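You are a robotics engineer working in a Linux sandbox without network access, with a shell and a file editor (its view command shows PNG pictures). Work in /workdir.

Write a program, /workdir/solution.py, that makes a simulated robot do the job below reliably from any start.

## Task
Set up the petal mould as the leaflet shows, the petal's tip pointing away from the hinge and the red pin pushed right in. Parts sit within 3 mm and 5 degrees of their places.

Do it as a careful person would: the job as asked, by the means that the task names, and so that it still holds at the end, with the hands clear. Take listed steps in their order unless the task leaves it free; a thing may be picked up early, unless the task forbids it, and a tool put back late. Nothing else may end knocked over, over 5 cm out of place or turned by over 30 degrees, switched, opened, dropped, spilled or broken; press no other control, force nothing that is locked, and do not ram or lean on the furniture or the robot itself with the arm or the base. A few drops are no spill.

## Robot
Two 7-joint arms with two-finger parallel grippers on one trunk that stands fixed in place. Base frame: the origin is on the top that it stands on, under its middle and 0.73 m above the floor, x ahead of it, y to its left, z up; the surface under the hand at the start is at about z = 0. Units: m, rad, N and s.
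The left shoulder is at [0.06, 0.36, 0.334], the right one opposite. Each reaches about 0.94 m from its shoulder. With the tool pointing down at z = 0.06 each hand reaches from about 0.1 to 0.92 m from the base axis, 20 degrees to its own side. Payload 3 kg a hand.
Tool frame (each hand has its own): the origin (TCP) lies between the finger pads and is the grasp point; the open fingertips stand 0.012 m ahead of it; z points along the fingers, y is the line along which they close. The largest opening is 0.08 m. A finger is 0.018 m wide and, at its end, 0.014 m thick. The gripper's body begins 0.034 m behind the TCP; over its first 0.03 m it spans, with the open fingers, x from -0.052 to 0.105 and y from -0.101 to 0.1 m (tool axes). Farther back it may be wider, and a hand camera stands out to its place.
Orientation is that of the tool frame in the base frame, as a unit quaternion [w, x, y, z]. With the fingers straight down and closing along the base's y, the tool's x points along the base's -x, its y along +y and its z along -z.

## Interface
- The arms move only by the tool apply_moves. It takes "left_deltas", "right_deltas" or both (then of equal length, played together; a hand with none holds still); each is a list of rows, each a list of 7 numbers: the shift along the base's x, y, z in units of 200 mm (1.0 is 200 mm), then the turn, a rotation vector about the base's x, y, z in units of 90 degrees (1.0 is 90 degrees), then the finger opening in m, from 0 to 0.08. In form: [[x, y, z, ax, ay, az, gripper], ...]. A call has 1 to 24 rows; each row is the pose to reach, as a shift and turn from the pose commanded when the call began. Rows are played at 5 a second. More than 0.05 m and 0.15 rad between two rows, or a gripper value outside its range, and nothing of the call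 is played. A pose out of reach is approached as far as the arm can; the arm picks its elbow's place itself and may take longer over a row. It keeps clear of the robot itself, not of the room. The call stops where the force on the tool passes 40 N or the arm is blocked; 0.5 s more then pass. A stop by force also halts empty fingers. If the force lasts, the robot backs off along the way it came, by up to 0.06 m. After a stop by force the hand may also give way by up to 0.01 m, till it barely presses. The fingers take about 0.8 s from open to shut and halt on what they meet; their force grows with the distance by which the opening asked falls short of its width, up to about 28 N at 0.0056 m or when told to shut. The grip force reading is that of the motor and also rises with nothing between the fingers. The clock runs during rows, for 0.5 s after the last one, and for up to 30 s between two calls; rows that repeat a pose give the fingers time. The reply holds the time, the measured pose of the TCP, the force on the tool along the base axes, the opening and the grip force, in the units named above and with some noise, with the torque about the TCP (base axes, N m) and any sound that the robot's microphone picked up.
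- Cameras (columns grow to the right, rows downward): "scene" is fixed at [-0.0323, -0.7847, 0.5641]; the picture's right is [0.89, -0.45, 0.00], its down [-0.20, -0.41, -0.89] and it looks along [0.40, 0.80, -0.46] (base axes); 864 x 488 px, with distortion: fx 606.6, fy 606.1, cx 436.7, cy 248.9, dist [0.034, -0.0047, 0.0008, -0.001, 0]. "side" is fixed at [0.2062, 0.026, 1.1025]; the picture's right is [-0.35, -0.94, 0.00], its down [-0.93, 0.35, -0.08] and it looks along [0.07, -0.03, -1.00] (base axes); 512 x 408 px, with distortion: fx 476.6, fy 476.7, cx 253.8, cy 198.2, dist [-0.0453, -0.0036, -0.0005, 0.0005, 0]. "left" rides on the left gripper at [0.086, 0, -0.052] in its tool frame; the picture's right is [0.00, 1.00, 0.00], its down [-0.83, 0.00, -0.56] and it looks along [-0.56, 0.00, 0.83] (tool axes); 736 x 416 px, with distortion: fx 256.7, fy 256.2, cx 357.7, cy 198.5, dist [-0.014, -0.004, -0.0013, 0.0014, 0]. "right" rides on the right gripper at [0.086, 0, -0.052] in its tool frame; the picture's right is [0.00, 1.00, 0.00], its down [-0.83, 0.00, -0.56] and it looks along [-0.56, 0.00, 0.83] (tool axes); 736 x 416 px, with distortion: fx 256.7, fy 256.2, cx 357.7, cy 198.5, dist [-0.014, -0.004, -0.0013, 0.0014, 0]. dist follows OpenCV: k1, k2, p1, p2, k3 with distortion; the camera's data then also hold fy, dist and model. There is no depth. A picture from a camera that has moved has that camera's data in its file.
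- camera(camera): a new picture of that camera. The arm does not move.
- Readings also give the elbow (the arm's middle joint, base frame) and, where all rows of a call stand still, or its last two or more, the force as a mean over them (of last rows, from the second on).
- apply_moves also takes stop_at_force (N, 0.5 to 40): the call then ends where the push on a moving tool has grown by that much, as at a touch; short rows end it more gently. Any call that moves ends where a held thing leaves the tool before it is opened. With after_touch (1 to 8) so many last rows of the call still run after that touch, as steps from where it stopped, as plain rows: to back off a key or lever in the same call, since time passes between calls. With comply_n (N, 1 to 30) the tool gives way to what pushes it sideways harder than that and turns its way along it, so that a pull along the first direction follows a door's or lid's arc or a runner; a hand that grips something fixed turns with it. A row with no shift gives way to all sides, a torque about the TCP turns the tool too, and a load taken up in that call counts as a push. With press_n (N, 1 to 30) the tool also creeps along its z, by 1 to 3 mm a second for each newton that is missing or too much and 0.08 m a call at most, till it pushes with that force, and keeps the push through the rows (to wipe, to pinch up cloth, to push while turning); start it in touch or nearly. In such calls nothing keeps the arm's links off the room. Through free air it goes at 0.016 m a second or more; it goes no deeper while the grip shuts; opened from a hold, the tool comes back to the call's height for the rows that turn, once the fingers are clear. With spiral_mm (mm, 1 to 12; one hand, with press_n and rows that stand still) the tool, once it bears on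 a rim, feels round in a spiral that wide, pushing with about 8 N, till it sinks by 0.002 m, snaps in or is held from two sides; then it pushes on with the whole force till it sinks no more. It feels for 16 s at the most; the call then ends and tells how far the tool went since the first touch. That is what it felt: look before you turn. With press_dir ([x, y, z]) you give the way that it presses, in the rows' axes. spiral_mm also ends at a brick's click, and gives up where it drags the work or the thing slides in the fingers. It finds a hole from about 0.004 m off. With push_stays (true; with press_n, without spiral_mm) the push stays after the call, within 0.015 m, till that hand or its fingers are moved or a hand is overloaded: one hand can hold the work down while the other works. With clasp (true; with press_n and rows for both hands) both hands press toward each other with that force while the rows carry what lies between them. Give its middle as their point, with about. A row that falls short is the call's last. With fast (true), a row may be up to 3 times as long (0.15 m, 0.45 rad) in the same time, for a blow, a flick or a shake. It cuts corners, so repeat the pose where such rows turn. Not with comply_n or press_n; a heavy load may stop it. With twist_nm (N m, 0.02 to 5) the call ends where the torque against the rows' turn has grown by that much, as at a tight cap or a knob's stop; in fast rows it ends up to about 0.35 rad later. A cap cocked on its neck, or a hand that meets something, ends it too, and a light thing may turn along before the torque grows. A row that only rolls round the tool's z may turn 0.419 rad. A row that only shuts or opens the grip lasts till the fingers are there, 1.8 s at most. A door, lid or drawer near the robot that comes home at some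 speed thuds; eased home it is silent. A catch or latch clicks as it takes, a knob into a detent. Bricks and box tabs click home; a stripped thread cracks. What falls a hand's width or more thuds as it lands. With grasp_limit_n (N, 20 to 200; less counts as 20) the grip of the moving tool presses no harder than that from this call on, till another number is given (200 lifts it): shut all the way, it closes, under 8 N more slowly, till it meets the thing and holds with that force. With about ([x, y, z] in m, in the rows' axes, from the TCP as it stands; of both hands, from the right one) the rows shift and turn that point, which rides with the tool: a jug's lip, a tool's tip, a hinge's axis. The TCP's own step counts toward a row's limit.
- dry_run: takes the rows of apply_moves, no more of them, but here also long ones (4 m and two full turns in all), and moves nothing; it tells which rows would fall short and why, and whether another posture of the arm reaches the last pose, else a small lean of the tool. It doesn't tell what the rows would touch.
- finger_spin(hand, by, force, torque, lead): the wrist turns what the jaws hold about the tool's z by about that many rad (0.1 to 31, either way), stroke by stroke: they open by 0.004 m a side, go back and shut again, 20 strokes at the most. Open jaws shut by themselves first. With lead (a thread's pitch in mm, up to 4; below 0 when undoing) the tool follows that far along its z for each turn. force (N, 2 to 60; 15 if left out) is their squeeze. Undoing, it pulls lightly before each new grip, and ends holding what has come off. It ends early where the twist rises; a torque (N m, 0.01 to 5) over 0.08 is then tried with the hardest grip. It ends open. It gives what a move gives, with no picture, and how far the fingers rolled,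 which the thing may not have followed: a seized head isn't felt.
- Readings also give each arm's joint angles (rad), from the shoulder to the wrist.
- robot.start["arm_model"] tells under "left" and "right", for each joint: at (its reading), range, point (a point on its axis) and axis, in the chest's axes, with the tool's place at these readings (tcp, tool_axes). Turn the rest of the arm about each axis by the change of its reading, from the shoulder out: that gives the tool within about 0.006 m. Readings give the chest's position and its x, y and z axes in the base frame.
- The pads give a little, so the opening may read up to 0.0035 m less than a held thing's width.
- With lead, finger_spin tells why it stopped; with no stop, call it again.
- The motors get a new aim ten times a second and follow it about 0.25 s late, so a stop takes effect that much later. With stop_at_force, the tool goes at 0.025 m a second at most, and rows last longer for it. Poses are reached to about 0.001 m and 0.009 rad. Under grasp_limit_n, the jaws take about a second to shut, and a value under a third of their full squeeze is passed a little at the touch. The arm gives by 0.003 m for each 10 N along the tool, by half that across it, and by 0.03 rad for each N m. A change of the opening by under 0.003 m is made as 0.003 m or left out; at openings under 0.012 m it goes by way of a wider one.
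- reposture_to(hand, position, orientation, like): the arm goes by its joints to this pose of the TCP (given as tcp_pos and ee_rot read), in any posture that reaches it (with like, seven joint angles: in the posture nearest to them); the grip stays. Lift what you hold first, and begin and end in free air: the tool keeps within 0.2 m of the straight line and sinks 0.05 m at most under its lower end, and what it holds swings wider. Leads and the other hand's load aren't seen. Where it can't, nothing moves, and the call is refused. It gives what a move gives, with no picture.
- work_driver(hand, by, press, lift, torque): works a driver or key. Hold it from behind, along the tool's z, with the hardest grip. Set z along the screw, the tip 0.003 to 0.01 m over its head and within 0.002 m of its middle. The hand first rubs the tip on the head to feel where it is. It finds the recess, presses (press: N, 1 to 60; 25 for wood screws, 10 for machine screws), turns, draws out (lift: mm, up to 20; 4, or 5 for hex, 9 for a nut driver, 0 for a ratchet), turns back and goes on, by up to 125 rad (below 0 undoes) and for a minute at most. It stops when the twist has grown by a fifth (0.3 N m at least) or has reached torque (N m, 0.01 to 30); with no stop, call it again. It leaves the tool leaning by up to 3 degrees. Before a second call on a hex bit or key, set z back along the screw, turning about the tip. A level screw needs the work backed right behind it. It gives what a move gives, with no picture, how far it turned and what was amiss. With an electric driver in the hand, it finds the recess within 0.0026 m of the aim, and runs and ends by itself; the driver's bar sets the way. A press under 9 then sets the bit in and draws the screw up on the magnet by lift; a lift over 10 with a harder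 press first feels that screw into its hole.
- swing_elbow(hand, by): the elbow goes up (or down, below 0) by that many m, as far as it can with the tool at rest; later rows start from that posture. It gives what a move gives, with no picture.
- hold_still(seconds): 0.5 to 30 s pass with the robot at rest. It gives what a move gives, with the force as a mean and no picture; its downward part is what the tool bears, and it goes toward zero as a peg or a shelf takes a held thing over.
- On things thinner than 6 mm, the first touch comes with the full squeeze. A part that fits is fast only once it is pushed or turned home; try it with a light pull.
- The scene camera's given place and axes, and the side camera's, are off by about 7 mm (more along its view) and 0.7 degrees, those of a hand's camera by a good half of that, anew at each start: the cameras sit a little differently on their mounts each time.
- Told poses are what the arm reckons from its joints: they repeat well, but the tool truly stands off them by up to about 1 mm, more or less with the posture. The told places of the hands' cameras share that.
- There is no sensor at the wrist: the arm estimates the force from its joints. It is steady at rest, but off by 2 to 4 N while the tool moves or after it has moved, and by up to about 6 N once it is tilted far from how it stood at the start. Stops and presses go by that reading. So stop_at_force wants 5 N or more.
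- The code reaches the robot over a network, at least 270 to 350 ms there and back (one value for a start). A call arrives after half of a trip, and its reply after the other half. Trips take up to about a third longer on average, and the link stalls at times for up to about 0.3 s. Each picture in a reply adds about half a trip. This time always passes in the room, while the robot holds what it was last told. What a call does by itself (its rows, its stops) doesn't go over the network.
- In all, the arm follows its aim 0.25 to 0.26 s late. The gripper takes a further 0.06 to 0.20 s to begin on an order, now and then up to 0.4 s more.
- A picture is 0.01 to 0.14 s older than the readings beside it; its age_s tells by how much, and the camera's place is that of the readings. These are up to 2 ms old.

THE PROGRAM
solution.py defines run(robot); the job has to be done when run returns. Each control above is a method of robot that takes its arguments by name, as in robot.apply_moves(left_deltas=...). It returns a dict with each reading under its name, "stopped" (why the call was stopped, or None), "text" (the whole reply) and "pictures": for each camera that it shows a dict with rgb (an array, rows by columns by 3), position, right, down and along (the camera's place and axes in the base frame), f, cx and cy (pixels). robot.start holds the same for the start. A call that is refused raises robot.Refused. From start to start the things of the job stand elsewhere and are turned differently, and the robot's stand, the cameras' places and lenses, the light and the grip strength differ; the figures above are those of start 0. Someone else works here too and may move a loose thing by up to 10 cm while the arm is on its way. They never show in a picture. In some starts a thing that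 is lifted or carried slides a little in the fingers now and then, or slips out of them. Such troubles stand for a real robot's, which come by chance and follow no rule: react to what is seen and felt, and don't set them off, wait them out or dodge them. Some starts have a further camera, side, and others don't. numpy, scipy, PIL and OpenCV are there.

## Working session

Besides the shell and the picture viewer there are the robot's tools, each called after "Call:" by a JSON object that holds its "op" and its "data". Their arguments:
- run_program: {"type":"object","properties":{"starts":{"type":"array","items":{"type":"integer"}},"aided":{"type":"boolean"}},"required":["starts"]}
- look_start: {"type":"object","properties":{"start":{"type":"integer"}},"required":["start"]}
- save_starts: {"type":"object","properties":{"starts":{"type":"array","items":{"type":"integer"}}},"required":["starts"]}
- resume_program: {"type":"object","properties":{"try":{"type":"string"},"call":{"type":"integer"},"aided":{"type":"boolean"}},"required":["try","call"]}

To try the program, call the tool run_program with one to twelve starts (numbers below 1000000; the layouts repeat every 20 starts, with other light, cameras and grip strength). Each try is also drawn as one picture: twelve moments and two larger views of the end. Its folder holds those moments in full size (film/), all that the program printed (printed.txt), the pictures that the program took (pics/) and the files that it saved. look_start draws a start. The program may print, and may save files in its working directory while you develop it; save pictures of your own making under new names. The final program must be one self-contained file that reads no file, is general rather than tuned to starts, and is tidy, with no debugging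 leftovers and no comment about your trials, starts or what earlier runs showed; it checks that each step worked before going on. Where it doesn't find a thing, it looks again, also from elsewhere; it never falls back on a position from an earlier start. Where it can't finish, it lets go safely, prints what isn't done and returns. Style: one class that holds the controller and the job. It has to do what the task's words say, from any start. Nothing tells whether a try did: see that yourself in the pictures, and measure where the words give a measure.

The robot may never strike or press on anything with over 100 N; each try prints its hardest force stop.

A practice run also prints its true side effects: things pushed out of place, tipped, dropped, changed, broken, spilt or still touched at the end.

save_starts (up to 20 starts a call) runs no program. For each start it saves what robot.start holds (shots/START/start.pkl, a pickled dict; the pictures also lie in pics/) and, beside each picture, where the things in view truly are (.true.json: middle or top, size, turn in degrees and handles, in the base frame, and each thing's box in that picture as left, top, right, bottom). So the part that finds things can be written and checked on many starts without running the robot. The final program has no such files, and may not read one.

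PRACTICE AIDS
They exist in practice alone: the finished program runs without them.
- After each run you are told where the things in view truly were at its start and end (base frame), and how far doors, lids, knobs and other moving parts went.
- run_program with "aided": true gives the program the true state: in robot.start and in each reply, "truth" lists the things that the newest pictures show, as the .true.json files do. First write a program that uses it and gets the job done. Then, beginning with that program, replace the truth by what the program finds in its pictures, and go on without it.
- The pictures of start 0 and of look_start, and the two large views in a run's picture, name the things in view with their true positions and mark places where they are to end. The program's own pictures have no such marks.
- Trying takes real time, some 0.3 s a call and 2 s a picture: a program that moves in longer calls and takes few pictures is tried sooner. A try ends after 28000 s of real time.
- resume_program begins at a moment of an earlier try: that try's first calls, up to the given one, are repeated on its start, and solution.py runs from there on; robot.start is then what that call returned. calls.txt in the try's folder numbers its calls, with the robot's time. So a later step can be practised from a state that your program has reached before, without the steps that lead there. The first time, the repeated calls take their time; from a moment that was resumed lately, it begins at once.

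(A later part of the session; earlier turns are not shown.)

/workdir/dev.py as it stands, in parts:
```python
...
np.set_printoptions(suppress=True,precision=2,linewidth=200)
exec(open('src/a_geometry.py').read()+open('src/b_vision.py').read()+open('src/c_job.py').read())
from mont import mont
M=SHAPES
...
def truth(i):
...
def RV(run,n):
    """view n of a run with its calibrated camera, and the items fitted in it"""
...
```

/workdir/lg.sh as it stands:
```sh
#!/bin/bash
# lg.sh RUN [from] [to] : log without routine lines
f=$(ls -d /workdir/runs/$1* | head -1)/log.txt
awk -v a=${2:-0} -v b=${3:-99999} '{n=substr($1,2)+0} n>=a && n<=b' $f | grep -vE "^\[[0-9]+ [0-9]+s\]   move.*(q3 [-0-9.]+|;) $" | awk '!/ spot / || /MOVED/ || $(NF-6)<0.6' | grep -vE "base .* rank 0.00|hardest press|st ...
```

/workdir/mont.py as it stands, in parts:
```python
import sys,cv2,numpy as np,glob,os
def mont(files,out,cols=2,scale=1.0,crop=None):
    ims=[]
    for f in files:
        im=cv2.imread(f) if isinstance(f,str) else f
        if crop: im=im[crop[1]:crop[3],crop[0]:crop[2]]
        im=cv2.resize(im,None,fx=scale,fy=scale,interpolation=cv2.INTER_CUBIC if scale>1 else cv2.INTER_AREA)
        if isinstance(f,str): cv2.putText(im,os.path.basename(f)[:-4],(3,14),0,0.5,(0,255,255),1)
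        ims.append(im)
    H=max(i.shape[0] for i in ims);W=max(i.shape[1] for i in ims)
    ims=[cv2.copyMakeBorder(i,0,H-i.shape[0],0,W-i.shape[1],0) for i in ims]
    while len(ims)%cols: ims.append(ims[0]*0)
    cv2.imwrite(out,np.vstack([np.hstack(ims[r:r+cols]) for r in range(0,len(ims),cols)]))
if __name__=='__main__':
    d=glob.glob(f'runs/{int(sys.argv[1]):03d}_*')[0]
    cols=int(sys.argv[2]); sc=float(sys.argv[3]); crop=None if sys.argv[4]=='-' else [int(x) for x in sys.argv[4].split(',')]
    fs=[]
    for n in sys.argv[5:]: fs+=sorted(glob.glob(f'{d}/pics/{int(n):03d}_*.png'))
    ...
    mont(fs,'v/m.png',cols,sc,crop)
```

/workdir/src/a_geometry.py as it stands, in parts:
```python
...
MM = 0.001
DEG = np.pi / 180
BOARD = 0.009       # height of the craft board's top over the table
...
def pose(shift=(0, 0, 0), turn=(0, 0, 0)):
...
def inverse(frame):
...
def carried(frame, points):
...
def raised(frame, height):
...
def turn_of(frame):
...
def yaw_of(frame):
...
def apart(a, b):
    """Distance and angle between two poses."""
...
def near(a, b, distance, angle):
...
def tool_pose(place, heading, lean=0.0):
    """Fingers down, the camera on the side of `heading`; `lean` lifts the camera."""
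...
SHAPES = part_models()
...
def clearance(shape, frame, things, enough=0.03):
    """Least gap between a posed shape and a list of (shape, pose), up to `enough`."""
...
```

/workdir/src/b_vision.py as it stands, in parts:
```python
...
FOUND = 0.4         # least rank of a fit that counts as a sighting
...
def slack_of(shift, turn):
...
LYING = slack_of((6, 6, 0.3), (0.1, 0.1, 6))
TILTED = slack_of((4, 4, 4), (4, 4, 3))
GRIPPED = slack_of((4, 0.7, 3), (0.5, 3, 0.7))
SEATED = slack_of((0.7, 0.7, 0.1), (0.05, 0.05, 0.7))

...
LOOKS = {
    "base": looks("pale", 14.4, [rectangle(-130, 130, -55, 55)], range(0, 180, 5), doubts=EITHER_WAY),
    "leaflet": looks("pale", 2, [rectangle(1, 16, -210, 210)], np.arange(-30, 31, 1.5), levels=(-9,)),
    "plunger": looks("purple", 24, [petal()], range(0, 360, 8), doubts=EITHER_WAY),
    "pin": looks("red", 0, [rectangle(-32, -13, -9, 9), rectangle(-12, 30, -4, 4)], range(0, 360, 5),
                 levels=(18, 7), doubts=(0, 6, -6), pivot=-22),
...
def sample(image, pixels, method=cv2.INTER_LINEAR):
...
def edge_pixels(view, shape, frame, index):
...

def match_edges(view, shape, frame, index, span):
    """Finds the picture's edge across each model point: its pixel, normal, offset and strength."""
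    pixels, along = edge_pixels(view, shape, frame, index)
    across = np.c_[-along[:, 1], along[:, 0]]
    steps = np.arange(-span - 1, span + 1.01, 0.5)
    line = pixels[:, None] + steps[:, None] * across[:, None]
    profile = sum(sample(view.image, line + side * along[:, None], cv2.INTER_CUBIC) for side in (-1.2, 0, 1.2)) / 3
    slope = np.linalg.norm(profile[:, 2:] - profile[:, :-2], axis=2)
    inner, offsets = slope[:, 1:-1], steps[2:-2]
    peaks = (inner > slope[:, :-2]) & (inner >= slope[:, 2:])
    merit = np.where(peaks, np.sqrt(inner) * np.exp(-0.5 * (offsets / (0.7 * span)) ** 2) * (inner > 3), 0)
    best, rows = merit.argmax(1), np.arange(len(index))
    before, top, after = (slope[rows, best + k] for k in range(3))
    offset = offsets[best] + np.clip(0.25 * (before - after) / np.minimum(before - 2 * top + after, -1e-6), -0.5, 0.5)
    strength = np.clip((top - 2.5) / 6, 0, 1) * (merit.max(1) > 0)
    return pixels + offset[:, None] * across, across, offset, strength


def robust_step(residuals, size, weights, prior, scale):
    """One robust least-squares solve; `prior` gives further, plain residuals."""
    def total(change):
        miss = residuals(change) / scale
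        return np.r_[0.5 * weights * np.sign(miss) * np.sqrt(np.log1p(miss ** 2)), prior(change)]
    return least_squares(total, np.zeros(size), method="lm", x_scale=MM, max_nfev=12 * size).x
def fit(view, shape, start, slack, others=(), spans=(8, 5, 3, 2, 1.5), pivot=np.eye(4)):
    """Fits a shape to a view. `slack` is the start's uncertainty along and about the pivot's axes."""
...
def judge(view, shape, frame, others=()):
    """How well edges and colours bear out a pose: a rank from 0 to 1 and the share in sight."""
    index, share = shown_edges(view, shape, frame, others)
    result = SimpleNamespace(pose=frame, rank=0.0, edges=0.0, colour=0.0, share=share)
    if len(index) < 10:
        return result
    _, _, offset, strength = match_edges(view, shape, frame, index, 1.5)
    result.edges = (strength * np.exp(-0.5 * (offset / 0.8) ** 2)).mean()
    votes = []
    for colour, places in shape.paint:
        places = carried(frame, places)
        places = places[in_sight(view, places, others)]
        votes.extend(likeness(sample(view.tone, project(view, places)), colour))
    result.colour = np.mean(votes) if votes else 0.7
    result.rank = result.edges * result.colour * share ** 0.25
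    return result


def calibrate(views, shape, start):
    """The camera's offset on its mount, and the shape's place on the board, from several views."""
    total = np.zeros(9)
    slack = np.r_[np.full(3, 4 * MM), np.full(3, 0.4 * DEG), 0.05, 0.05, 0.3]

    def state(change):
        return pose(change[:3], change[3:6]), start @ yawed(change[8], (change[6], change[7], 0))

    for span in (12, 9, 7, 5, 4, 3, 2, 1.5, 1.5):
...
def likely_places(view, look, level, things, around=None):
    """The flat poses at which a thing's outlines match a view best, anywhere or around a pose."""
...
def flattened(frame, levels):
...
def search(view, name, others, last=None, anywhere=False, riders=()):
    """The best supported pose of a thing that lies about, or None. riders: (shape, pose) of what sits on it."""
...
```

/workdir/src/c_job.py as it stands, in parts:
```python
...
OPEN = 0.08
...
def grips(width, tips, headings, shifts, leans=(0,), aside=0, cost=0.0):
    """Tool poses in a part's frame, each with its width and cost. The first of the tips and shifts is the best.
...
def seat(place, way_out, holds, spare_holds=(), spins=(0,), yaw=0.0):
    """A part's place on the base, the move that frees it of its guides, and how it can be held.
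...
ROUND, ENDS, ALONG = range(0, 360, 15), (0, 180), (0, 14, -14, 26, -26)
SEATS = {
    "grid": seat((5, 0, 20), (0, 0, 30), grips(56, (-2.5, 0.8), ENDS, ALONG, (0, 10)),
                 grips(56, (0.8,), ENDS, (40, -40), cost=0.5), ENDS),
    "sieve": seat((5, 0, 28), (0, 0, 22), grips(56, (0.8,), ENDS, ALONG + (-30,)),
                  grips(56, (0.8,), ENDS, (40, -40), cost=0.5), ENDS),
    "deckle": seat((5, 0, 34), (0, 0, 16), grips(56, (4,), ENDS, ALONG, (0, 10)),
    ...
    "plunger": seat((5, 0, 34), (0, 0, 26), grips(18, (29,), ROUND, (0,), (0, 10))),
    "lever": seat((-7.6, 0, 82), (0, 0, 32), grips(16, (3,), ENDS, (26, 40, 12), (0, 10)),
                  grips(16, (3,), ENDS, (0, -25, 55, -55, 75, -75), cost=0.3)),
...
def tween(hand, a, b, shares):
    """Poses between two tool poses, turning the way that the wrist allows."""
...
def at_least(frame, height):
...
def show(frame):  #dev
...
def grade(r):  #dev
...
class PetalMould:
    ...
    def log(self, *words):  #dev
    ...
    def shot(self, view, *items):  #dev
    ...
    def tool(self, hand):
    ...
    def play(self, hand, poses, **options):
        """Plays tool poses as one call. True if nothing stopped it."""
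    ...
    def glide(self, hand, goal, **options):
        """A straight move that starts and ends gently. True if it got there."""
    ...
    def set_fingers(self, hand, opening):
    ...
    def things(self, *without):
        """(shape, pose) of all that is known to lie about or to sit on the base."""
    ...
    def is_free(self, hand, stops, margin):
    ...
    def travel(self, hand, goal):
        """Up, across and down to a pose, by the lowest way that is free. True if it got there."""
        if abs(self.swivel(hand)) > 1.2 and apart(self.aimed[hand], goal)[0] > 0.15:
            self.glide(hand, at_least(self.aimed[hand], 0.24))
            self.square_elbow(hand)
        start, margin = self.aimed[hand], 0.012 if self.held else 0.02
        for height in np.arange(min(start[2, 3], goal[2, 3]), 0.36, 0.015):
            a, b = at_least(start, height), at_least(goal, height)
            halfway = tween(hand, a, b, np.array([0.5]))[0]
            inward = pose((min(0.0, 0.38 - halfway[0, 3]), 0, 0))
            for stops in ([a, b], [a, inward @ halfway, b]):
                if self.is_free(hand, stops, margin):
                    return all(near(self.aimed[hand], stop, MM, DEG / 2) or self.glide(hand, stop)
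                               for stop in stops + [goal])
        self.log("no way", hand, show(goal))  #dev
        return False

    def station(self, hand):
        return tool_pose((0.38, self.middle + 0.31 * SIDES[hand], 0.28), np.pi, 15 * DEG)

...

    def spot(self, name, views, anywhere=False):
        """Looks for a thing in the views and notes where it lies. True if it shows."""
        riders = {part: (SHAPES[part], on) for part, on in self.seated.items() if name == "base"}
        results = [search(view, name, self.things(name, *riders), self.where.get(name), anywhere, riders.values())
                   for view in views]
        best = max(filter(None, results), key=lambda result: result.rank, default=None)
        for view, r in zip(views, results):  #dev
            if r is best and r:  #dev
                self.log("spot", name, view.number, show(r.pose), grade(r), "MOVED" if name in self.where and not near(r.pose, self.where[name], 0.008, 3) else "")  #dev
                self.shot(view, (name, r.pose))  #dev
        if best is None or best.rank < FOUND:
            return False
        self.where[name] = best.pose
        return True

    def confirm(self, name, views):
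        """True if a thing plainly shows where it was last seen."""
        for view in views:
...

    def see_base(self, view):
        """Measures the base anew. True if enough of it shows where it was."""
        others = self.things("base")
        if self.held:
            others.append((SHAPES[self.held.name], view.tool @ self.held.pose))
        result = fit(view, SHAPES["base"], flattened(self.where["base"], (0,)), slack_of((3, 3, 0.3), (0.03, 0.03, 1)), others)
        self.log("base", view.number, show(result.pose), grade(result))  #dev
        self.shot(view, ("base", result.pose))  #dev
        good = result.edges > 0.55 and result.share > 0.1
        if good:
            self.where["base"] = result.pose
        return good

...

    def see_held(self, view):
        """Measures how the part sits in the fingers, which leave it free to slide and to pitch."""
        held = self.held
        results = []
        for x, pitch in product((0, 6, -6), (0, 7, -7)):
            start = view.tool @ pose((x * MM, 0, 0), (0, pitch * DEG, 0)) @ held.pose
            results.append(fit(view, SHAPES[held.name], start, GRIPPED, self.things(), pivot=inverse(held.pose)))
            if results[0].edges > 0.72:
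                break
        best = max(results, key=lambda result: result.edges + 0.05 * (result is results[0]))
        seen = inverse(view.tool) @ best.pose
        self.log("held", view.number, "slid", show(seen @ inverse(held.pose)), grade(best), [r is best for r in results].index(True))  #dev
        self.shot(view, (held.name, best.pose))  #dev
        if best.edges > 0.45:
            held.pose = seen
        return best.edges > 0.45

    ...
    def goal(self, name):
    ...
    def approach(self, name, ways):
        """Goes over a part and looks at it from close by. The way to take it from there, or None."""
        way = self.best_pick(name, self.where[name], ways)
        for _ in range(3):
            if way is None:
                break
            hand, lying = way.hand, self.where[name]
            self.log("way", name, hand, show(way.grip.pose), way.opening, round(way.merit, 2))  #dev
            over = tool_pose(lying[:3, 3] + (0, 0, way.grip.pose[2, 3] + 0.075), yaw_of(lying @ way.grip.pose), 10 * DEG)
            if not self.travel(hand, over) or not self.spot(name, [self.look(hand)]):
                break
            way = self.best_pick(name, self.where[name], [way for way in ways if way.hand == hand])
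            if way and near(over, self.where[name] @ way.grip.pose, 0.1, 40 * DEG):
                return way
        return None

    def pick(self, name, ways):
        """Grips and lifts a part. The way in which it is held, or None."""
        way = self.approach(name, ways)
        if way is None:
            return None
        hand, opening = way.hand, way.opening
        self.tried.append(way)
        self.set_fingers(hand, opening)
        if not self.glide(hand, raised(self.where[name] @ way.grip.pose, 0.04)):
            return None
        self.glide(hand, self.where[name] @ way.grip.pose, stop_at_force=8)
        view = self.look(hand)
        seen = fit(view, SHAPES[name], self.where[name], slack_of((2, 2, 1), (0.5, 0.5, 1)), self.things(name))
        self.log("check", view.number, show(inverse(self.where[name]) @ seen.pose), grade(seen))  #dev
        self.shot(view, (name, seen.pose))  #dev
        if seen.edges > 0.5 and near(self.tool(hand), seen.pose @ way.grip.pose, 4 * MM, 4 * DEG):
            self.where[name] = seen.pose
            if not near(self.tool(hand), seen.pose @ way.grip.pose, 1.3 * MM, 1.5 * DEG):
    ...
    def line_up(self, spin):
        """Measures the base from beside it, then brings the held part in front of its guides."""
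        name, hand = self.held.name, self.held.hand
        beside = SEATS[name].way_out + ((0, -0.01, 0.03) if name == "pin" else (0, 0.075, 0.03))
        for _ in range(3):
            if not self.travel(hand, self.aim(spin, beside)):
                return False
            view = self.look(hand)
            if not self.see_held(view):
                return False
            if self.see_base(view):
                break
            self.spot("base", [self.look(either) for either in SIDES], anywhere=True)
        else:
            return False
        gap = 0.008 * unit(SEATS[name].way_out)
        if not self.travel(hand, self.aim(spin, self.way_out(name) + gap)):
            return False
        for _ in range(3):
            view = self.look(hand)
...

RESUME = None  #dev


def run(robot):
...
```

View /workdir/v/m.png

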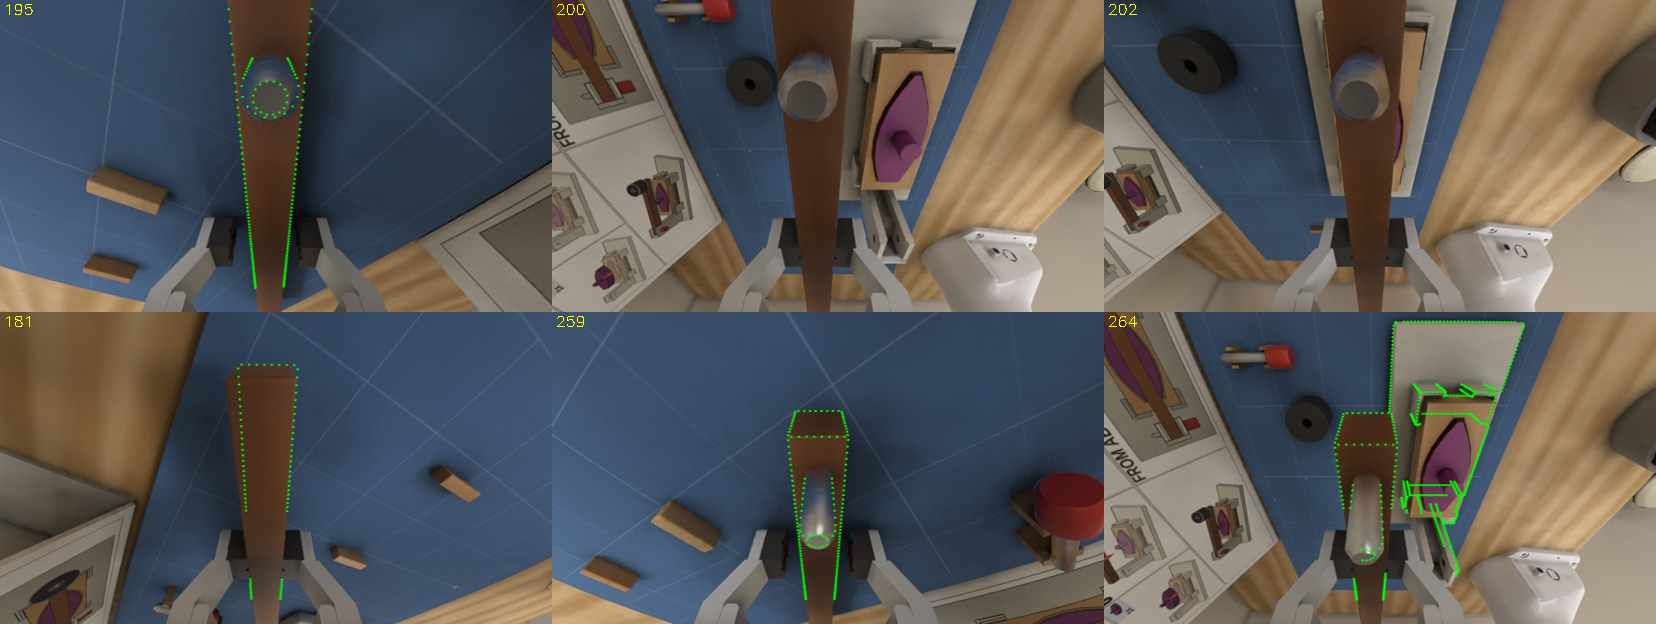

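```bash
cd /workdir; cat > ed.py <<'E'
import re
class F:
    def __init__(s,p): s.p='src/'+p; s.s=open(s.p).read()
    def rep(s,a,b,n=1):
        assert s.s.count(a)==n,(a,s.s.count(a)); s.s=s.s.replace(a,b)
    def method(s,name,new):
        m=re.search(r'    def '+name+r'\(self.*?(?=\n    def |\n    # ---|\n\nRESUME)',s.s,re.S)
        s.s=s.s[:m.start()]+new.strip('\n')+'\n'+s.s[m.end():]
    def func(s,name,new):
        m=re.search(r'^def '+name+r'\(.*?(?=\n\n\n|\Z)',s.s,re.S|re.M)
        s.s=s.s[:m.start()]+new.strip('\n')+s.s[m.end():]
    def save(s): open(s.p,'w').write(s.s if s.s.endswith('\n') else s.s+'\n')
E
python3 - <<'E'
from ed import F
f=F('b_vision.py')
f.func('match_edges','''
def match_edges(view, shape, frame, index, span):
    """Finds the picture's edge across each model point: its pixel, normal, offset and strength.

    Span and offset count pixels, or thirds of a millimetre for points so near that a pixel is less.
    """
    pixels, along = edge_pixels(view, shape, frame, index)
    depth = carried(inverse(view.camera) @ frame, shape.points[index])[:, 2:]
    zoom = np.maximum(1, view.focal[0] * MM / 3 / depth)
    across = np.c_[-along[:, 1], along[:, 0]] * zoom
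    steps = np.arange(-span - 1, span + 1.01, 0.5)
    line = pixels[:, None] + steps[:, None] * across[:, None]
    profile = sum(sample(view.image, line + side * along[:, None], cv2.INTER_CUBIC) for side in (-1.2, 0, 1.2)) / 3
    slope = np.linalg.norm(profile[:, 2:] - profile[:, :-2], axis=2)
    inner, offsets = slope[:, 1:-1], steps[2:-2]
    peaks = (inner > slope[:, :-2]) & (inner >= slope[:, 2:])
    merit = np.where(peaks, np.sqrt(inner) * np.exp(-0.5 * (offsets / (0.7 * span)) ** 2) * (inner > 3), 0)
    best, rows = merit.argmax(1), np.arange(len(index))
    before, top, after = (slope[rows, best + k] for k in range(3))
    offset = offsets[best] + np.clip(0.25 * (before - after) / np.minimum(before - 2 * top + after, -1e-6), -0.5, 0.5)
    strength = np.clip((top - 2.5) / 6, 0, 1) * (merit.max(1) > 0)
    return pixels + offset[:, None] * across, across / zoom ** 2, offset, strength
''')
f.s+='''

def fit_gripped(view, shape, last, others):
    """Fits a part that is free to slide and to pitch in the fingers. `last` is its pose in the tool's frame."""
    def attempt(x, y, pitch, spans):
        start = view.tool @ pose((x * MM, y * MM, 0), (0, pitch * DEG, 0)) @ last
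        return fit(view, shape, start, GRIPPED, others, spans, inverse(last))

    def worth(result):
        gap, turn = apart(view.tool, result.pose @ inverse(last))
        return result.edges * (1 + result.colour) / 2 * result.share ** 0.25 - 0.004 * (gap / MM + turn / DEG)

    results = [attempt(0, 0, 0, (8, 5, 3, 2, 1.5))]
    if results[0].edges < 0.75 or not near(view.tool, results[0].pose @ inverse(last), 2 * MM, 2 * DEG):
        rough = [attempt(*start, (10, 6, 4)) for start in product((0, 5, -5), (1, -1), (0, 4, -4, 9, -9))]
        for result in sorted(rough, key=worth)[-4:]:
            held = inverse(view.tool) @ result.pose
            results.append(fit(view, shape, result.pose, GRIPPED, others, (5, 3, 2, 1.5), inverse(held)))
    return max(results, key=worth)
'''
f.save()
f=F('c_job.py')
f.method('see_held','''
    def see_held(self, view):
        """Measures how the part sits in the fingers. True if it shows there."""
        held = self.held
        result = fit_gripped(view, SHAPES[held.name], held.pose, self.things())
        seen = inverse(view.tool) @ result.pose
        self.log("held", view.number, "slid", show(seen @ inverse(held.pose)), grade(result))  #dev
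        self.shot(view, (held.name, result.pose))  #dev
        if result.edges > 0.45:
            held.pose = seen
        return result.edges > 0.45
''')
f.save()
E
cat > t_held.py <<'E'
from dev import *
import sys,os
from multiprocessing import Pool
def cases():
    C=[]
    for d in sorted(glob.glob('runs/015*')):
        name=None; first=False
        for l in open(d+'/log.txt'):
            w=l.split()
            if ' way ' in l: name=w[3]
            if ' check ' in l: chk=int(w[3]); first=True
            if ' held ' in l and first: C.append((d[5:],name,chk,int(w[3]))); first=False
    return C
def one(c):
    run,name,chk,n=c; rng=np.random.default_rng(n)
    v0,i0=RV(run,chk); v,it=RV(run,n); last=inverse(v0.tool)@i0[name]
    t=time.time(); ref=fit_gripped(v,M[name],last,[]); t=time.time()-t
    R=inverse(v.tool)@ref.pose; errs=[]
    for k in range(6):
        p=pose(rng.uniform(-1,1,3)*(6,1.2,3)*MM,rng.uniform(-1,1,3)*(0.5,8,1.2)*DEG)@R
        r=fit_gripped(v,M[name],p,[]); errs.append((np.linalg.norm(carried(r.pose,M[name].sparse)-carried(ref.pose,M[name].sparse),axis=1).max()*1000))
    s=R@inverse(last)
    return name,f'{run[-2:]}@{n} {np.round(np.r_[s[:3,3]*1000,turn_of(s)/DEG],1).tolist()} e{ref.edges:.2f} c{ref.colour:.2f} {t:.1f}s',np.array(errs),ref.edges
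if __name__=='__main__':
    C=[c for c in cases() if len(sys.argv)<2 or c[1] in sys.argv[1:]]
    with Pool(os.cpu_count()) as P: res=P.map(one,C)
    for n in SEATS:
        rr=[r for r in res if r[0]==n]
        if not rr: continue
        e=np.concatenate([r[2] for r in rr]); print(n,len(e),'median %.1f  >1.5: %d  >3: %d'%(np.median(e),(e>1.5).sum(),(e>3).sum()),'min e %.2f'%min(r[3] for r in rr))
        for r in rr:
            if (r[2]>3).any() or r[3]<0.65: print('   ',r[1],np.round(r[2],1))
E
nproc; time OMP_NUM_THREADS=1 python3 t_held.py
```

```text
2Traceback (most recent call last):
  File "/workdir/t_held.py", line 25, in <module>
    C=[c for c in cases() if len(sys.argv)<2 or c[1] in sys.argv[1:]]
                  ~~~~~^^
  File "/workdir/t_held.py", line 12, in cases
    if ' held ' in l and first: C.append((d[5:],name,chk,int(w[3]))); first=False
                                                         ~~~^^^^^^
ValueError: invalid literal for int() with base 10: 'left'

real	0m0.529s
user	0m0.488s
sys	0m0.040s
```

```bash
cd /workdir; sed -i "s/if ' held ' in l and first/if w[2:3]==['held'] and first/" t_held.py; time OMP_NUM_THREADS=1 OPENBLAS_NUM_THREADS=1 python3 t_held.py
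```

```text
grid 42 median 0.0  >1.5: 1  >3: 1 min e 0.82
    41@35 [0.5, -1.2, -1.0, -0.1, -0.1, 0.7] e0.90 c1.00 0.1s [ 0.   0.  17.2  0.   0.   0. ]
sieve 42 median 0.0  >1.5: 1  >3: 1 min e 0.93
    44@68 [-0.1, 0.2, -0.4, 0.2, 0.0, -0.4] e0.93 c0.97 0.0s [0.1 0.  3.8 0.  0.  0.1]
deckle 66 median 0.0  >1.5: 0  >3: 0 min e 0.74
plunger 42 median 0.1  >1.5: 0  >3: 0 min e 0.76
lever 54 median 0.1  >1.5: 6  >3: 0 min e 0.80
pin 42 median 0.3  >1.5: 5  >3: 4 min e 0.74
    41@215 [0.2, 1.0, 0.1, 0.0, 0.1, 0.2] e0.76 c0.67 1.1s [5.8 1.  4.3 0.4 2.1 3.1]
    45@299 [0.5, -1.8, -0.4, 0.1, 0.8, 0.6] e0.81 c0.71 0.1s [0.8 6.8 0.2 0.3 0.8 0.2]
weight 42 median 0.3  >1.5: 0  >3: 0 min e 0.69
real	3m55.004s
user	7m46.125s
sys	0m0.637s
```

```bash
cd /workdir; python3 - <<'E'
from ed import F
f=F('b_vision.py')
f.rep('''TILTED = slack_of((4, 4, 4), (4, 4, 3))
''','''TILTED = slack_of((4, 4, 4), (4, 4, 3))
ASKEW = slack_of((10, 10, 12), (12, 12, 8))
''')
f.func('search','''
def search_askew(view, name, others, around):
    """Fits of a part that may lie at a slant, or on top of the mould."""
    look, shape = LOOKS[name], SHAPES[name]
    places = [place for level in (8, 28, 50, 75, 105)
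              for place in likely_places(view, look, BOARD + level * MM, (), around)[:2]]
    slants = [pose(turn=np.array(turn) * DEG) for turn in ((0, 0, 0), (20, 0, 0), (-20, 0, 0), (0, 14, 0), (0, -14, 0))]
    rough = [fit(view, shape, place @ doubt @ slant, ASKEW, others, (10, 6, 4))
             for place, doubt, slant in product(places, look.doubts, slants)]
    rough.sort(key=lambda result: -result.rank)
    return [fit(view, shape, result.pose, ASKEW, others, (6, 4, 3, 2, 1.5)) for result in rough[:6]]


def search(view, name, others, last=None, anywhere=False, riders=()):
    """The best supported pose of a thing that lies about, or None. riders: (shape, pose) of what sits on it."""
    look, shape, around = LOOKS[name], SHAPES[name], None if anywhere else last
    starts = [] if last is None else [flattened(last, look.levels)]
    for level in look.levels:
        starts += likely_places(view, look, BOARD + level * MM, others, around)
    results = [fit(view, shape, start, LYING, others + [(rider, start @ on) for rider, on in riders])
               for start in [start @ doubt for start in starts for doubt in look.doubts]]
    for result in results:
        result.rank -= 0.06 * (abs(result.pose[2, 3] - BOARD - look.levels[0] * MM) > 3 * MM)
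    results.sort(key=lambda result: -result.rank)
    if name in SEATS:
        starts = [result.pose for result in results[:3]] + ([] if last is None else [last])
        loose = [fit(view, shape, start, TILTED, others) for start in starts]
        if max([result.rank for result in results + loose], default=0) < 0.68:
            loose += search_askew(view, name, others, around)
        for result in loose:
            sunk = min(carried(result.pose, shape.sparse)[:, 2].min(), clearance(shape, result.pose, others, 0))
            result.rank += 0.02 * min(0, sunk / MM + 3) - 0.1
        results += loose
    return max(results, key=lambda result: result.rank, default=None)
''')
f.save()
f=F('c_job.py')
f.rep('''        start, margin = self.aimed[hand], 0.012 if self.held else 0.02
        for height''','''        start, margin = self.aimed[hand], 0.012 if self.held else 0.02
        if not self.is_free(hand, [goal, raised(goal, 0.09)], 0.002):
            self.log("no way down", hand, show(goal))  #dev
            return False
        if self.held and DROPS and self.drop_now(hand, goal):  #dev
            return False  #dev
        for height''')
f.rep('''    def station(self, hand):''','''    def drop_now(self, hand, goal):  #dev
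        if not hasattr(self, "rng"):  #dev
            self.rng, self.dropped = np.random.default_rng(int(abs(self.mount["left"][0, 3]) * 1e7)), {}  #dev
        name = self.held.name  #dev
        if getattr(self, "dropping", False) or self.dropped.get(name, 0) >= 1 or self.rng.random() > DROPS or apart(self.aimed[hand], goal)[0] < 0.06:  #dev
            return False  #dev
        self.dropped[name] = 1  #dev
        self.dropping = True  #dev
        share = self.rng.uniform(0.3, 1.0)  #dev
        self.travel(hand, at_least(tween(hand, self.aimed[hand], goal, np.array([share]))[0], goal[2, 3] * min(1, share + 0.2)))  #dev
        self.dropping = False  #dev
        self.log("NOTE dropping", name, show(self.tool(hand) @ self.held.pose))  #dev
        self.set_fingers(hand, min(OPEN, self.held.width + 0.012))  #dev
        self.play(hand, [self.aimed[hand]] * 3)  #dev
        return True  #dev

    def station(self, hand):''')
f.rep('''RESUME = None  #dev
''','''RESUME = None  #dev
DROPS = 0  #dev
''')
f.method('see_base','''
    def see_base(self, view, slack=3.0):
        """Measures the base anew, which may be `slack` mm off. True if enough of it shows where it was."""
        others = self.things("base")
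        if self.held:
            others.append((SHAPES[self.held.name], view.tool @ self.held.pose))
        result = fit(view, SHAPES["base"], flattened(self.where["base"], (0,)),
                     slack_of((slack, slack, 0.3), (0.03, 0.03, slack / 3)), others)
        self.log("base", view.number, show(result.pose), grade(result))  #dev
        self.shot(view, ("base", result.pose))  #dev
        good = result.edges > 0.55 and result.share > 0.1
        if good:
            self.where["base"] = result.pose
        return good
''')
f.rep('''            self.see_base(view)
            if name == "weight":''','''            self.see_base(view, slack=0.4)
            if name == "weight":''')
f.rep('''                self.see_held(view)
            self.see_base(view)
''','''                self.see_held(view)
            self.see_base(view, slack=1.0)
''')
f.rep('''            if not self.travel(hand, over) or not self.spot(name, [self.look(hand)]):''','''            while over[2, 3] < 0.25 and not self.is_free(hand, [over, over], 0.015):
                over = raised(over, 0.01)
            if not self.travel(hand, over) or not self.spot(name, [self.look(hand)]):''')
f.rep('''            if way and near(over, self.where[name] @ way.grip.pose, 0.1, 40 * DEG):''','''            if way and near(raised(over, -rise), self.where[name] @ way.grip.pose, 0.07, 50 * DEG):''')
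f.rep('''            over = tool_pose(lying[:3, 3] + (0, 0, way.grip.pose[2, 3] + 0.075), yaw_of(lying @ way.grip.pose), 10 * DEG)
            while over[2, 3] < 0.25 and not self.is_free(hand, [over, over], 0.015):
                over = raised(over, 0.01)
            if not self.travel(hand, over) or not self.spot(name, [self.look(hand)]):''','''            tool = lying @ way.grip.pose
            level = tool_pose((*lying[:2, 3], tool[2, 3]), yaw_of(tool), 10 * DEG)
            over = raised(level, 0.075)
            while over[2, 3] < 0.25 and not self.is_free(hand, [over, over], 0.015):
                over = raised(over, 0.01)
            if not self.travel(hand, over) or not self.spot(name, [self.look(hand)]):''')
f.rep("near(raised(over, -rise), self.where[name] @ way.grip.pose, 0.07, 50 * DEG)","near(level, self.where[name] @ way.grip.pose, 0.09, 60 * DEG)")
f.rep('''        if not self.glide(hand, raised(self.where[name] @ way.grip.pose, 0.04)):
            return None''','''        if not self.travel(hand, self.where[name] @ raised(way.grip.pose, 0.04)):
            return None''')
f.rep('''"lever": seat((-7.6, 0, 82), (0, 0, 32), grips(16, (3,), ENDS, (26, 40, 12), (0, 10)),''','''"lever": seat((-7.6, 0, 82), (0, 0, 32), grips(16, (3,), ENDS, (38, 50, 26), (0, 10)),''')
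f.save()
E
cat > build.sh <<'E'
#!/bin/bash
# build.sh [final | dev [RUN/stateN.pkl]] ; DROPS=p build.sh injects drops
cd /workdir
if [ "$1" = final ]; then
  cat src/a_geometry.py src/b_vision.py src/c_job.py | grep -v '#dev$' | sed 's/#final //' | python3 -c "
import sys,re
s=sys.stdin.read()
s=re.sub(r'\n{4,}','\n\n\n',s); s=re.sub(r'\n{3,}(    \S)',r'\n\n\1',s)
sys.stdout.write(s)" > solution.py
else cat src/a_geometry.py src/b_vision.py src/c_job.py > solution.py; fi
if [ -n "$2" ]; then sed -i "s#^RESUME = None#RESUME = '/workdir/runs/$2'#" solution.py; fi
if [ -n "$DROPS" ]; then sed -i "s#^DROPS = 0#DROPS = $DROPS#" solution.py; fi
python3 -m py_compile solution.py && wc -l solution.py
E
python3 t_plan.py 2>&1 | grep -iE "lev|NONE|!!" | sed -E 's/ +/ /g; s/ASIDE deckle[^|]*\|[^|]*m[0-9.]+//' | cut -c1-200; python3 - <<'E'
from dev import *
v,it=RV('015_start52',40); T=truth(52); t=time.time()
r=search(v,'grid',[(M[a],T[a]) for a in T if a!='grid'],None,True); print(show(r.pose),grade(r),time.time()-t)
t=time.time(); rs=search_askew(v,'grid',[(M[a],T[a]) for a in T if a!='grid'],None); print([(show(r.pose).round().tolist(),round(float(r.rank),2)) for r in rs],time.time()-t)
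t=time.time(); r=search(v,'sieve',[(M[a],T[a]) for a in T if a!='sieve'],None,True); print(r and (show(r.pose),grade(r)),time.time()-t)
t=time.time(); r=search(v,'lever',[(M[a],T[a]) for a in T if a!='lever'],None,True); print(r and (show(r.pose),grade(r)),time.time()-t)
E
```

```text
3  [ 463. -294. 9. 66. 0.] -> [ 447. -303. 9. 120. 0.] | lev r h0 x38 z15 l0 o32 m4.0 1s
5 ASIDE lever r h180 x-38 z15 l0 o32 m4.0 [ 480. -205. 9. 76. 0.] -> [ 447. -233. 9. 120. 0.] | lev r h0 x38 z15 l0 o32 m4.0 | pin r h0 x-26 z4 l0 o34 m2.4 1s
12 ASIDE lever r h180 x-38 z15 l0 o32 m4.0 [ 443. -200. 9. 87. 0.] -> [ 427. -193. 9. 120. 0.] | lev r h0 x38 z15 l0 o32 m3.9 | pin r h0 x-26 z4 l0 o34 m2.4 1s
[312.96 189.64  14.36 165.74  14.15] rank 0.71 e 0.81 c 1.00 s 1.00 2.1447806358337402
[([313.0, 189.0, 14.0, 166.0, 17.0], 0.85), ([313.0, 189.0, 14.0, 166.0, 17.0], 0.85), ([313.0, 189.0, 14.0, 166.0, 17.0], 0.85), ([313.0, 188.0, 13.0, 167.0, 4.0], 0.69), ([313.0, 189.0, 14.0, 166.0, 16.0], 0.81), ([313.0, 189.0, 14.0, 166.0, 16.0], 0.81)] 7.295235872268677
(array([245.81,  92.63,   8.26,  89.42,  15.12]), 'rank 0.25 e 0.92 c 0.70 s 0.21') 7.8248536586761475
(array([682.75, 422.47,   8.99,  88.3 ,   0.  ]), 'rank 0.27 e 0.33 c 0.84 s 0.93') 13.573542833328247
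```

```bash
cd /workdir; python3 - <<'E'
from ed import F
f=F('b_vision.py')
i=f.s.index('def search_askew')
f.s=f.s[:i]+'''def fit_loose(view, shape, start, slack, others):
    """A fit that may leave the level. It ranks lower, the more so if it sinks into something."""
    result = fit(view, shape, start, slack, others)
    sunk = min(carried(result.pose, shape.sparse)[:, 2].min(), clearance(shape, result.pose, others, 0))
    result.rank += 0.02 * min(0, sunk / MM + 3) - 0.1
    return result


def search(view, name, others, last, around, riders=()):
    """Fits of a thing that lies about on the board. riders: (shape, pose) of what sits on it."""
    look, shape = LOOKS[name], SHAPES[name]
    starts = [] if last is None else [flattened(last, look.levels)]
    for level in look.levels:
        starts += likely_places(view, look, BOARD + level * MM, others, around)
    results = [fit(view, shape, start, LYING, others + [(rider, start @ on) for rider, on in riders])
               for start in [start @ doubt for start in starts for doubt in look.doubts]]
    for result in results:
        result.rank -= 0.06 * (abs(result.pose[2, 3] - BOARD - look.levels[0] * MM) > 3 * MM)
    if name in SEATS:
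        starts = [result.pose for result in best_first(results)[:3]] + ([] if last is None else [last])
        results += [fit_loose(view, shape, start, TILTED, others) for start in starts]
    return results


def search_askew(view, name, others, around):
    """Fits of a part that lies at a slant, or on top of the mould."""
    look, shape = LOOKS[name], SHAPES[name]
    places = [place for level in (8, 28, 50, 75, 105)
              for place in likely_places(view, look, BOARD + level * MM, (), around)[:2]]
    slants = [pose(turn=np.array(turn) * DEG) for turn in ((0, 0, 0), (20, 0, 0), (-20, 0, 0), (0, 14, 0), (0, -14, 0))]
    rough = [fit(view, shape, place @ doubt @ slant, ASKEW, others, (10, 6, 4))
             for place, doubt, slant in product(places, look.doubts, slants)]
    return [fit_loose(view, shape, result.pose, ASKEW, others) for result in best_first(rough)[:6]]


'''+f.s[f.s.index('def fit_gripped'):]
f.rep('''def calibrate(views''','''def best_first(results):
    return sorted(results, key=lambda result: -result.rank)


def calibrate(views''')
f.rep("result = SimpleNamespace(pose=frame, rank=0.0, edges=0.0, colour=0.0, share=share)","result = SimpleNamespace(pose=frame, rank=0.0, edges=0.0, colour=0.0, share=share)\n    result.view = view  #dev")
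f.save()
f=F('c_job.py')
f.method('spot','''
    def spot(self, name, views, anywhere=False):
        """Looks for a thing in the views, near its last place or anywhere, and notes where it lies. True if it shows."""
        riders = {part: (SHAPES[part], on) for part, on in self.seated.items() if name == "base"}
        others, last = self.things(name, *riders), self.where.get(name)
        around = None if anywhere else last
        results = [result for view in views for result in search(view, name, others, last, around, riders.values())]
        if name in SEATS and self.board is not None and all(result.rank < 0.58 for result in results):
            results += [result for view in views for result in search_askew(view, name, others, around)]
        for r in best_first(results)[:1]:  #dev
            self.log("spot", name, r.view.number, show(r.pose), grade(r), "MOVED" if last is not None and not near(r.pose, last, 0.008, 3) else "")  #dev
            self.shot(r.view, (name, r.pose))  #dev
        if all(result.rank < FOUND for result in results):
            return False
        self.where[name] = best_first(results)[0].pose
        return True
''')
f.save()
E
DROPS=0.6 ./build.sh
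```

```text
1430 solution.py
```

Call:
{"op": "run_program", "data": {"starts": [60,62,63,67]}}

```text
start 60: the program ran to its end; ended at 312 s after 130 calls; force stops 0; side effects: none; picture: runs/016_start60/film.png
truly, at the start (base frame, m): drain grid middle [0.365, 0.32, 0.023], turned -90.0 degrees; wire sieve plate middle [0.365, -0.26, 0.022], turned -90.0 degrees; petal deckle middle [0.527, 0.335, 0.018], turned 148.0 degrees; petal plunger middle [0.424, 0.035, 0.033], turned 84.0 degrees; press lever middle [0.433, -0.343, 0.03], turned -84.0 degrees; hinge pin middle [0.452, -0.07, 0.027], turned -90.0 degrees; iron weight middle [0.387, -0.123, 0.022], turned 161.0 degrees; petal mould leaflet middle [0.625, 0.03, 0.133], turned -90.0 degrees; blue craft board middle [0.35, 0.03, 0.014], turned -90.0 degrees; mould base middle [0.275, 0.035, 0.063], turned -90.0 degrees
truly, at the end (base frame, m): drain grid middle [0.275, 0.03, 0.033], turned -90.0 degrees; wire sieve plate middle [0.351, -0.137, 0.028], turned -94.0 degrees; petal deckle middle [0.527, 0.335, 0.018], turned 148.0 degrees; petal plunger middle [0.424, 0.035, 0.033], turned 84.0 degrees; press lever middle [0.433, -0.343, 0.03], turned -84.0 degrees; hinge pin middle [0.452, -0.07, 0.027], turned -90.0 degrees; iron weight middle [0.387, -0.123, 0.022], turned 161.0 degrees; mould base middle [0.275, 0.035, 0.063], turned -90.0 degrees; blue craft board middle [0.35, 0.03, 0.014], turned -90.0 degrees; petal mould leaflet middle [0.625, 0.03, 0.133], turned -90.0 degrees
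Stopped: the sieve could not be put in. Not in place: sieve, deckle, plunger, lever, pin, weight

start 62: the program ran to its end; ended at 571 s after 248 calls; force stops 0; side effects: none; picture: runs/016_start62/film.png
truly, at the start (base frame, m): drain grid middle [0.365, 0.32, 0.023], turned -90.0 degrees; wire sieve plate middle [0.365, -0.26, 0.022], turned -90.0 degrees; petal deckle middle [0.525, 0.361, 0.018], turned -39.0 degrees; petal plunger middle [0.312, 0.206, 0.033], turned -173.0 degrees; press lever middle [0.493, -0.314, 0.03], turned -135.0 degrees; hinge pin middle [0.452, -0.07, 0.027], turned -90.0 degrees; iron weight middle [0.39, 0.01, 0.022], turned 81.0 degrees; petal mould leaflet middle [0.628, 0.002, 0.133], turned -91.0 degrees; blue craft board middle [0.35, 0.03, 0.014], turned -90.0 degrees; mould base middle [0.275, 0.035, 0.063], turned -90.0 degrees
truly, at the end (base frame, m): drain grid middle [0.286, 0.03, 0.047], turned -92.0 degrees; wire sieve plate middle [0.365, -0.26, 0.022], turned -90.0 degrees; petal deckle middle [0.525, 0.361, 0.018], turned -39.0 degrees; petal plunger middle [0.312, 0.206, 0.033], turned -173.0 degrees; press lever middle [0.493, -0.314, 0.03], turned -135.0 degrees; hinge pin middle [0.452, -0.07, 0.027], turned -90.0 degrees; iron weight middle [0.394, 0.011, 0.022], turned 67.0 degrees; mould base middle [0.275, 0.035, 0.063], turned -90.0 degrees; blue craft board middle [0.35, 0.03, 0.014], turned -90.0 degrees; petal mould leaflet middle [0.628, 0.002, 0.133], turned -91.0 degrees
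Stopped: the grid could not be put in. Not in place: grid, sieve, deckle, plunger, lever, pin, weight

start 63: the program ran to its end; ended at 512 s after 227 calls; force stops 0; side effects: none; picture: runs/016_start63/film.png
truly, at the start (base frame, m): drain grid middle [0.365, 0.27, 0.023], turned -90.0 degrees; wire sieve plate middle [0.365, -0.31, 0.022], turned -90.0 degrees; petal deckle middle [0.51, 0.326, 0.019], turned 134.0 degrees; petal plunger middle [0.393, 0.107, 0.033], turned 119.0 degrees; press lever middle [0.463, -0.294, 0.03], turned 66.0 degrees; hinge pin middle [0.452, -0.12, 0.027], turned -90.0 degrees; iron weight middle [0.413, -0.02, 0.022], turned 148.0 degrees; petal mould leaflet middle [0.627, -0.009, 0.133], turned -90.0 degrees; blue craft board middle [0.35, -0.02, 0.014], turned -90.0 degrees; mould base middle [0.275, -0.015, 0.063], turned -90.0 degrees
truly, at the end (base frame, m): drain grid middle [0.359, 0.081, 0.03], turned -86.0 degrees; wire sieve plate middle [0.365, -0.31, 0.022], turned -90.0 degrees; petal deckle middle [0.51, 0.326, 0.019], turned 134.0 degrees; petal plunger middle [0.393, 0.107, 0.033], turned 119.0 degrees; press lever middle [0.463, -0.294, 0.03], turned 66.0 degrees; hinge pin middle [0.452, -0.12, 0.027], turned -90.0 degrees; iron weight middle [0.421, -0.042, 0.022], turned 158.0 degrees; mould base middle [0.275, -0.015, 0.063], turned -90.0 degrees; blue craft board middle [0.35, -0.02, 0.014], turned -90.0 degrees; petal mould leaflet middle [0.627, -0.009, 0.133], turned -90.0 degrees
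Stopped: the grid could not be put in. Not in place: grid, sieve, deckle, plunger, lever, pin, weight

start 67: the program ran to its end; ended at 441 s after 209 calls; force stops 0; side effects: none; picture: runs/016_start67/film.png
truly, at the start (base frame, m): drain grid middle [0.365, 0.32, 0.023], turned -90.0 degrees; wire sieve plate middle [0.365, -0.26, 0.022], turned -90.0 degrees; petal deckle middle [0.498, 0.392, 0.019], turned -46.0 degrees; petal plunger middle [0.439, 0.075, 0.033], turned 55.0 degrees; press lever middle [0.479, -0.334, 0.03], turned 93.0 degrees; hinge pin middle [0.452, -0.07, 0.027], turned -90.0 degrees; iron weight middle [0.431, 0.24, 0.022], turned -94.0 degrees; petal mould leaflet middle [0.625, 0.03, 0.133], turned -90.0 degrees; blue craft board middle [0.35, 0.03, 0.014], turned -90.0 degrees; mould base middle [0.275, 0.035, 0.063], turned -90.0 degrees
truly, at the end (base frame, m): drain grid middle [0.361, 0.143, 0.013], turned -92.0 degrees; wire sieve plate middle [0.365, -0.26, 0.022], turned -90.0 degrees; petal deckle middle [0.498, 0.392, 0.019], turned -46.0 degrees; petal plunger middle [0.456, 0.07, 0.033], turned 60.0 degrees; press lever middle [0.479, -0.334, 0.03], turned 93.0 degrees; hinge pin middle [0.452, -0.07, 0.027], turned -90.0 degrees; iron weight middle [0.467, 0.185, 0.022], turned -92.0 degrees; mould base middle [0.275, 0.035, 0.063], turned -90.0 degrees; blue craft board middle [0.35, 0.03, 0.014], turned -90.0 degrees; petal mould leaflet middle [0.625, 0.03, 0.133], turned -90.0 degrees
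Stopped: the grid could not be put in. Not in place: grid, sieve, deckle, plunger, lever, pin, weight
```

```bash
cd /workdir; for r in 60 62 63 67; do echo == $r; ./lg.sh 016_start$r 25 | awk '/NOTE drop/{p=1} p' | grep -vE "state saved|squared" | sed -E 's/ err \[[^]]*\] F \[[^]]*\]//' | cut -c1-110 | head -13; done; python3 - <<'E'
import cv2,glob,numpy as np
ims=[]
for r in (60,62,63,67):
    fs=sorted(glob.glob(f'runs/016_start{r}/pics/*.png'),key=lambda f:int(f.split('/')[-1].split('_')[0]))
    f=[x for x in fs if ('right' if r==60 else 'left') in x][-1]
    ims.append(cv2.resize(cv2.imread(f)[0:300,(300 if r==60 else 0):(736 if r==60 else 436)],None,fx=1.7,fy=1.7,interpolation=cv2.INTER_CUBIC))
cv2.imwrite('v/m.png',np.vstack([np.hstack(ims[:2]),np.hstack(ims[2:])]))
E
```

```text
== 60
30 NOTE dropping grid [364.4,320.8,39.3,0.2,0,90]
38 spot grid 37 [362.6,321,18.5,0,0,89.8] r 0.88 e 0.88 c 1.00 s 1.00 MOVED
38 way grid left [-26,0,14.3,179.3,0,15.7] 0.07200000000000001 3.0
44 check [0.2,-0.3,0.4,0.1,0,0] r 0.87 e 0.88 c 1.00 s 0.96
50 held slid [0.1,-1.1,-0.3,-0.1,-0.1,0.5] r 0.85 e 0.87 c 1.00 s 0.92
50 base [273.8,35.8,9.2,0,0,-90] r 0.68 e 0.89 c 1.00 s 0.34
52 held slid [-0.1,-0.4,0.3,0.1,-0.1,-0.1] r 0.87 e 0.89 c 1.00 s 0.92
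52 base [273.8,34.7,9.4,0,0,-90] r 0.41 e 0.95 c 0.70 s 0.14
52 off [1.2,0.4,7.8,0,0.1,0.1]
55 held slid [-0.1,0.5,0.2,0,0,0] r 0.85 e 0.88 c 1.00 s 0.91
55 base [274.1,35.5,9.3,0,0,-90] r 0.60 e 0.93 c 1.00 s 0.17
55 short [-0.6  0.4  0.1]
60 base [273.7,35.7,9,0,0,-90.1] r 0.83 e 0.89 c 1.00 s 0.74
== 62
36 NOTE dropping grid [293.4,30.1,72.1,0,0.4,89.9]
44 spot grid 43 [289.1,27.4,40.9,-23.5,-23.3,85.5] r 0.84 e 0.97 c 1.00 s 0.88 MOVED
44 aside weight [395,10,9,0,0,0]
44 way weight left [0,0,16,180,0,0] 0.06 6.0
52 check [0.1,-0.1,-0.3,0,0.5,0] r 0.72 e 0.72 c 1.00 s 1.00
56 held slid [-0.4,0.1,0.2,-0.1,-0.4,0] r 0.65 e 0.73 c 1.00 s 0.63
58 move left 4 [395.5,11.2,25.4,180,-0.9,1.1] w 0.0433 STOP row 4  force on the tool changed by as much as was
67 aside weight [395,10,9,0,0,0]
67 way weight left [0,0,16,180,0,0] 0.06 6.0
75 check [-0.4,-0.4,-0.2,-0.1,0.5,0] r 0.75 e 0.75 c 1.00 s 1.00
79 held slid [-0.9,0.9,0.2,0,-0.2,0] r 0.66 e 0.74 c 1.00 s 0.63
81 move left 4 [396.1,10.3,25.4,179.9,-0.2,1.8] w 0.0431 STOP row 4  force on the tool changed by as much as w
89 aside weight [395,10,9,0,0,0]
== 63
36 NOTE dropping grid [356,81,72.9,-0.3,-0.2,89.9]
45 spot grid 44 [360.2,79.9,25.2,-12.4,-22.1,91.6] r 0.86 e 0.96 c 1.00 s 1.00 MOVED
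45 aside plunger [440,117.5,9,0,0,90]
45 way plunger left [0,0,42.5,85.6,-148.2,7.5] 0.034 3.83
52 aside weight [420,-42.5,9,0,0,0]
52 way weight left [0,0,16,180,0,0] 0.06 6.0
60 check [-0.9,-0.1,-0.1,-0.1,0.4,-0.1] r 0.76 e 0.79 c 1.00 s 0.86
64 held slid [0.2,0.6,-0.1,-0.1,-0.2,0] r 0.60 e 0.72 c 1.00 s 0.49
66 move left 4 [420.6,-42.3,24.6,-179.8,-1.3,-1.6] w 0.0421 STOP row 4  force on the tool changed by as much a
74 aside weight [420,-42.5,9,0,0,0]
74 way weight left [0,0,16,180,0,0] 0.06 6.0
82 check [-0.9,-0.1,-0.1,-0.1,0.3,-0.2] r 0.81 e 0.84 c 1.00 s 0.86
86 held slid [-0.3,-0.1,0.1,-0.1,-0.2,0] r 0.62 e 0.75 c 1.00 s 0.49
== 67
35 NOTE dropping grid [356.8,141.1,70.2,-0.1,0.1,90]
44 spot grid 44 [361.4,143.1,8.9,-0.1,0,88] r 0.86 e 0.92 c 1.00 s 1.00 MOVED
44 aside plunger [457.5,67.5,9,0,0,60]
44 way plunger left [0,0,41,127.3,127.3,0] 0.034 6.0
50 check [-0.3,-1.1,-0.2,-1,0.1,0.1] r 0.63 e 0.74 c 0.89 s 0.85
54 held slid [0,-0.6,0,-0.2,-0.4,-0.3] r 0.64 e 0.73 c 0.94 s 0.72
56 move left 4 [458,67.8,49.9,-46.5,-172,-0.7] w 0.0174 STOP row 4  force on the tool changed by as much as wa
62 aside weight [437.5,247.5,9,0,0,0]
62 way weight left [0,0,16,178.5,23.5,0] 0.06 6.0
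70 check [-0.3,-0.1,0.1,-0.1,0.4,0] r 0.86 e 0.86 c 1.00 s 1.00
74 held slid [-0.4,0.7,-0.5,-0.1,-0.1,0] r 0.70 e 0.80 c 1.00 s 0.60
76 move left 4 [438.5,248.7,25.1,-178.3,-23.6,-1.3] w 0.0406 STOP row 4  force on the tool changed by as much 
85 aside weight [437.5,247.5,9,0,0,0]
```

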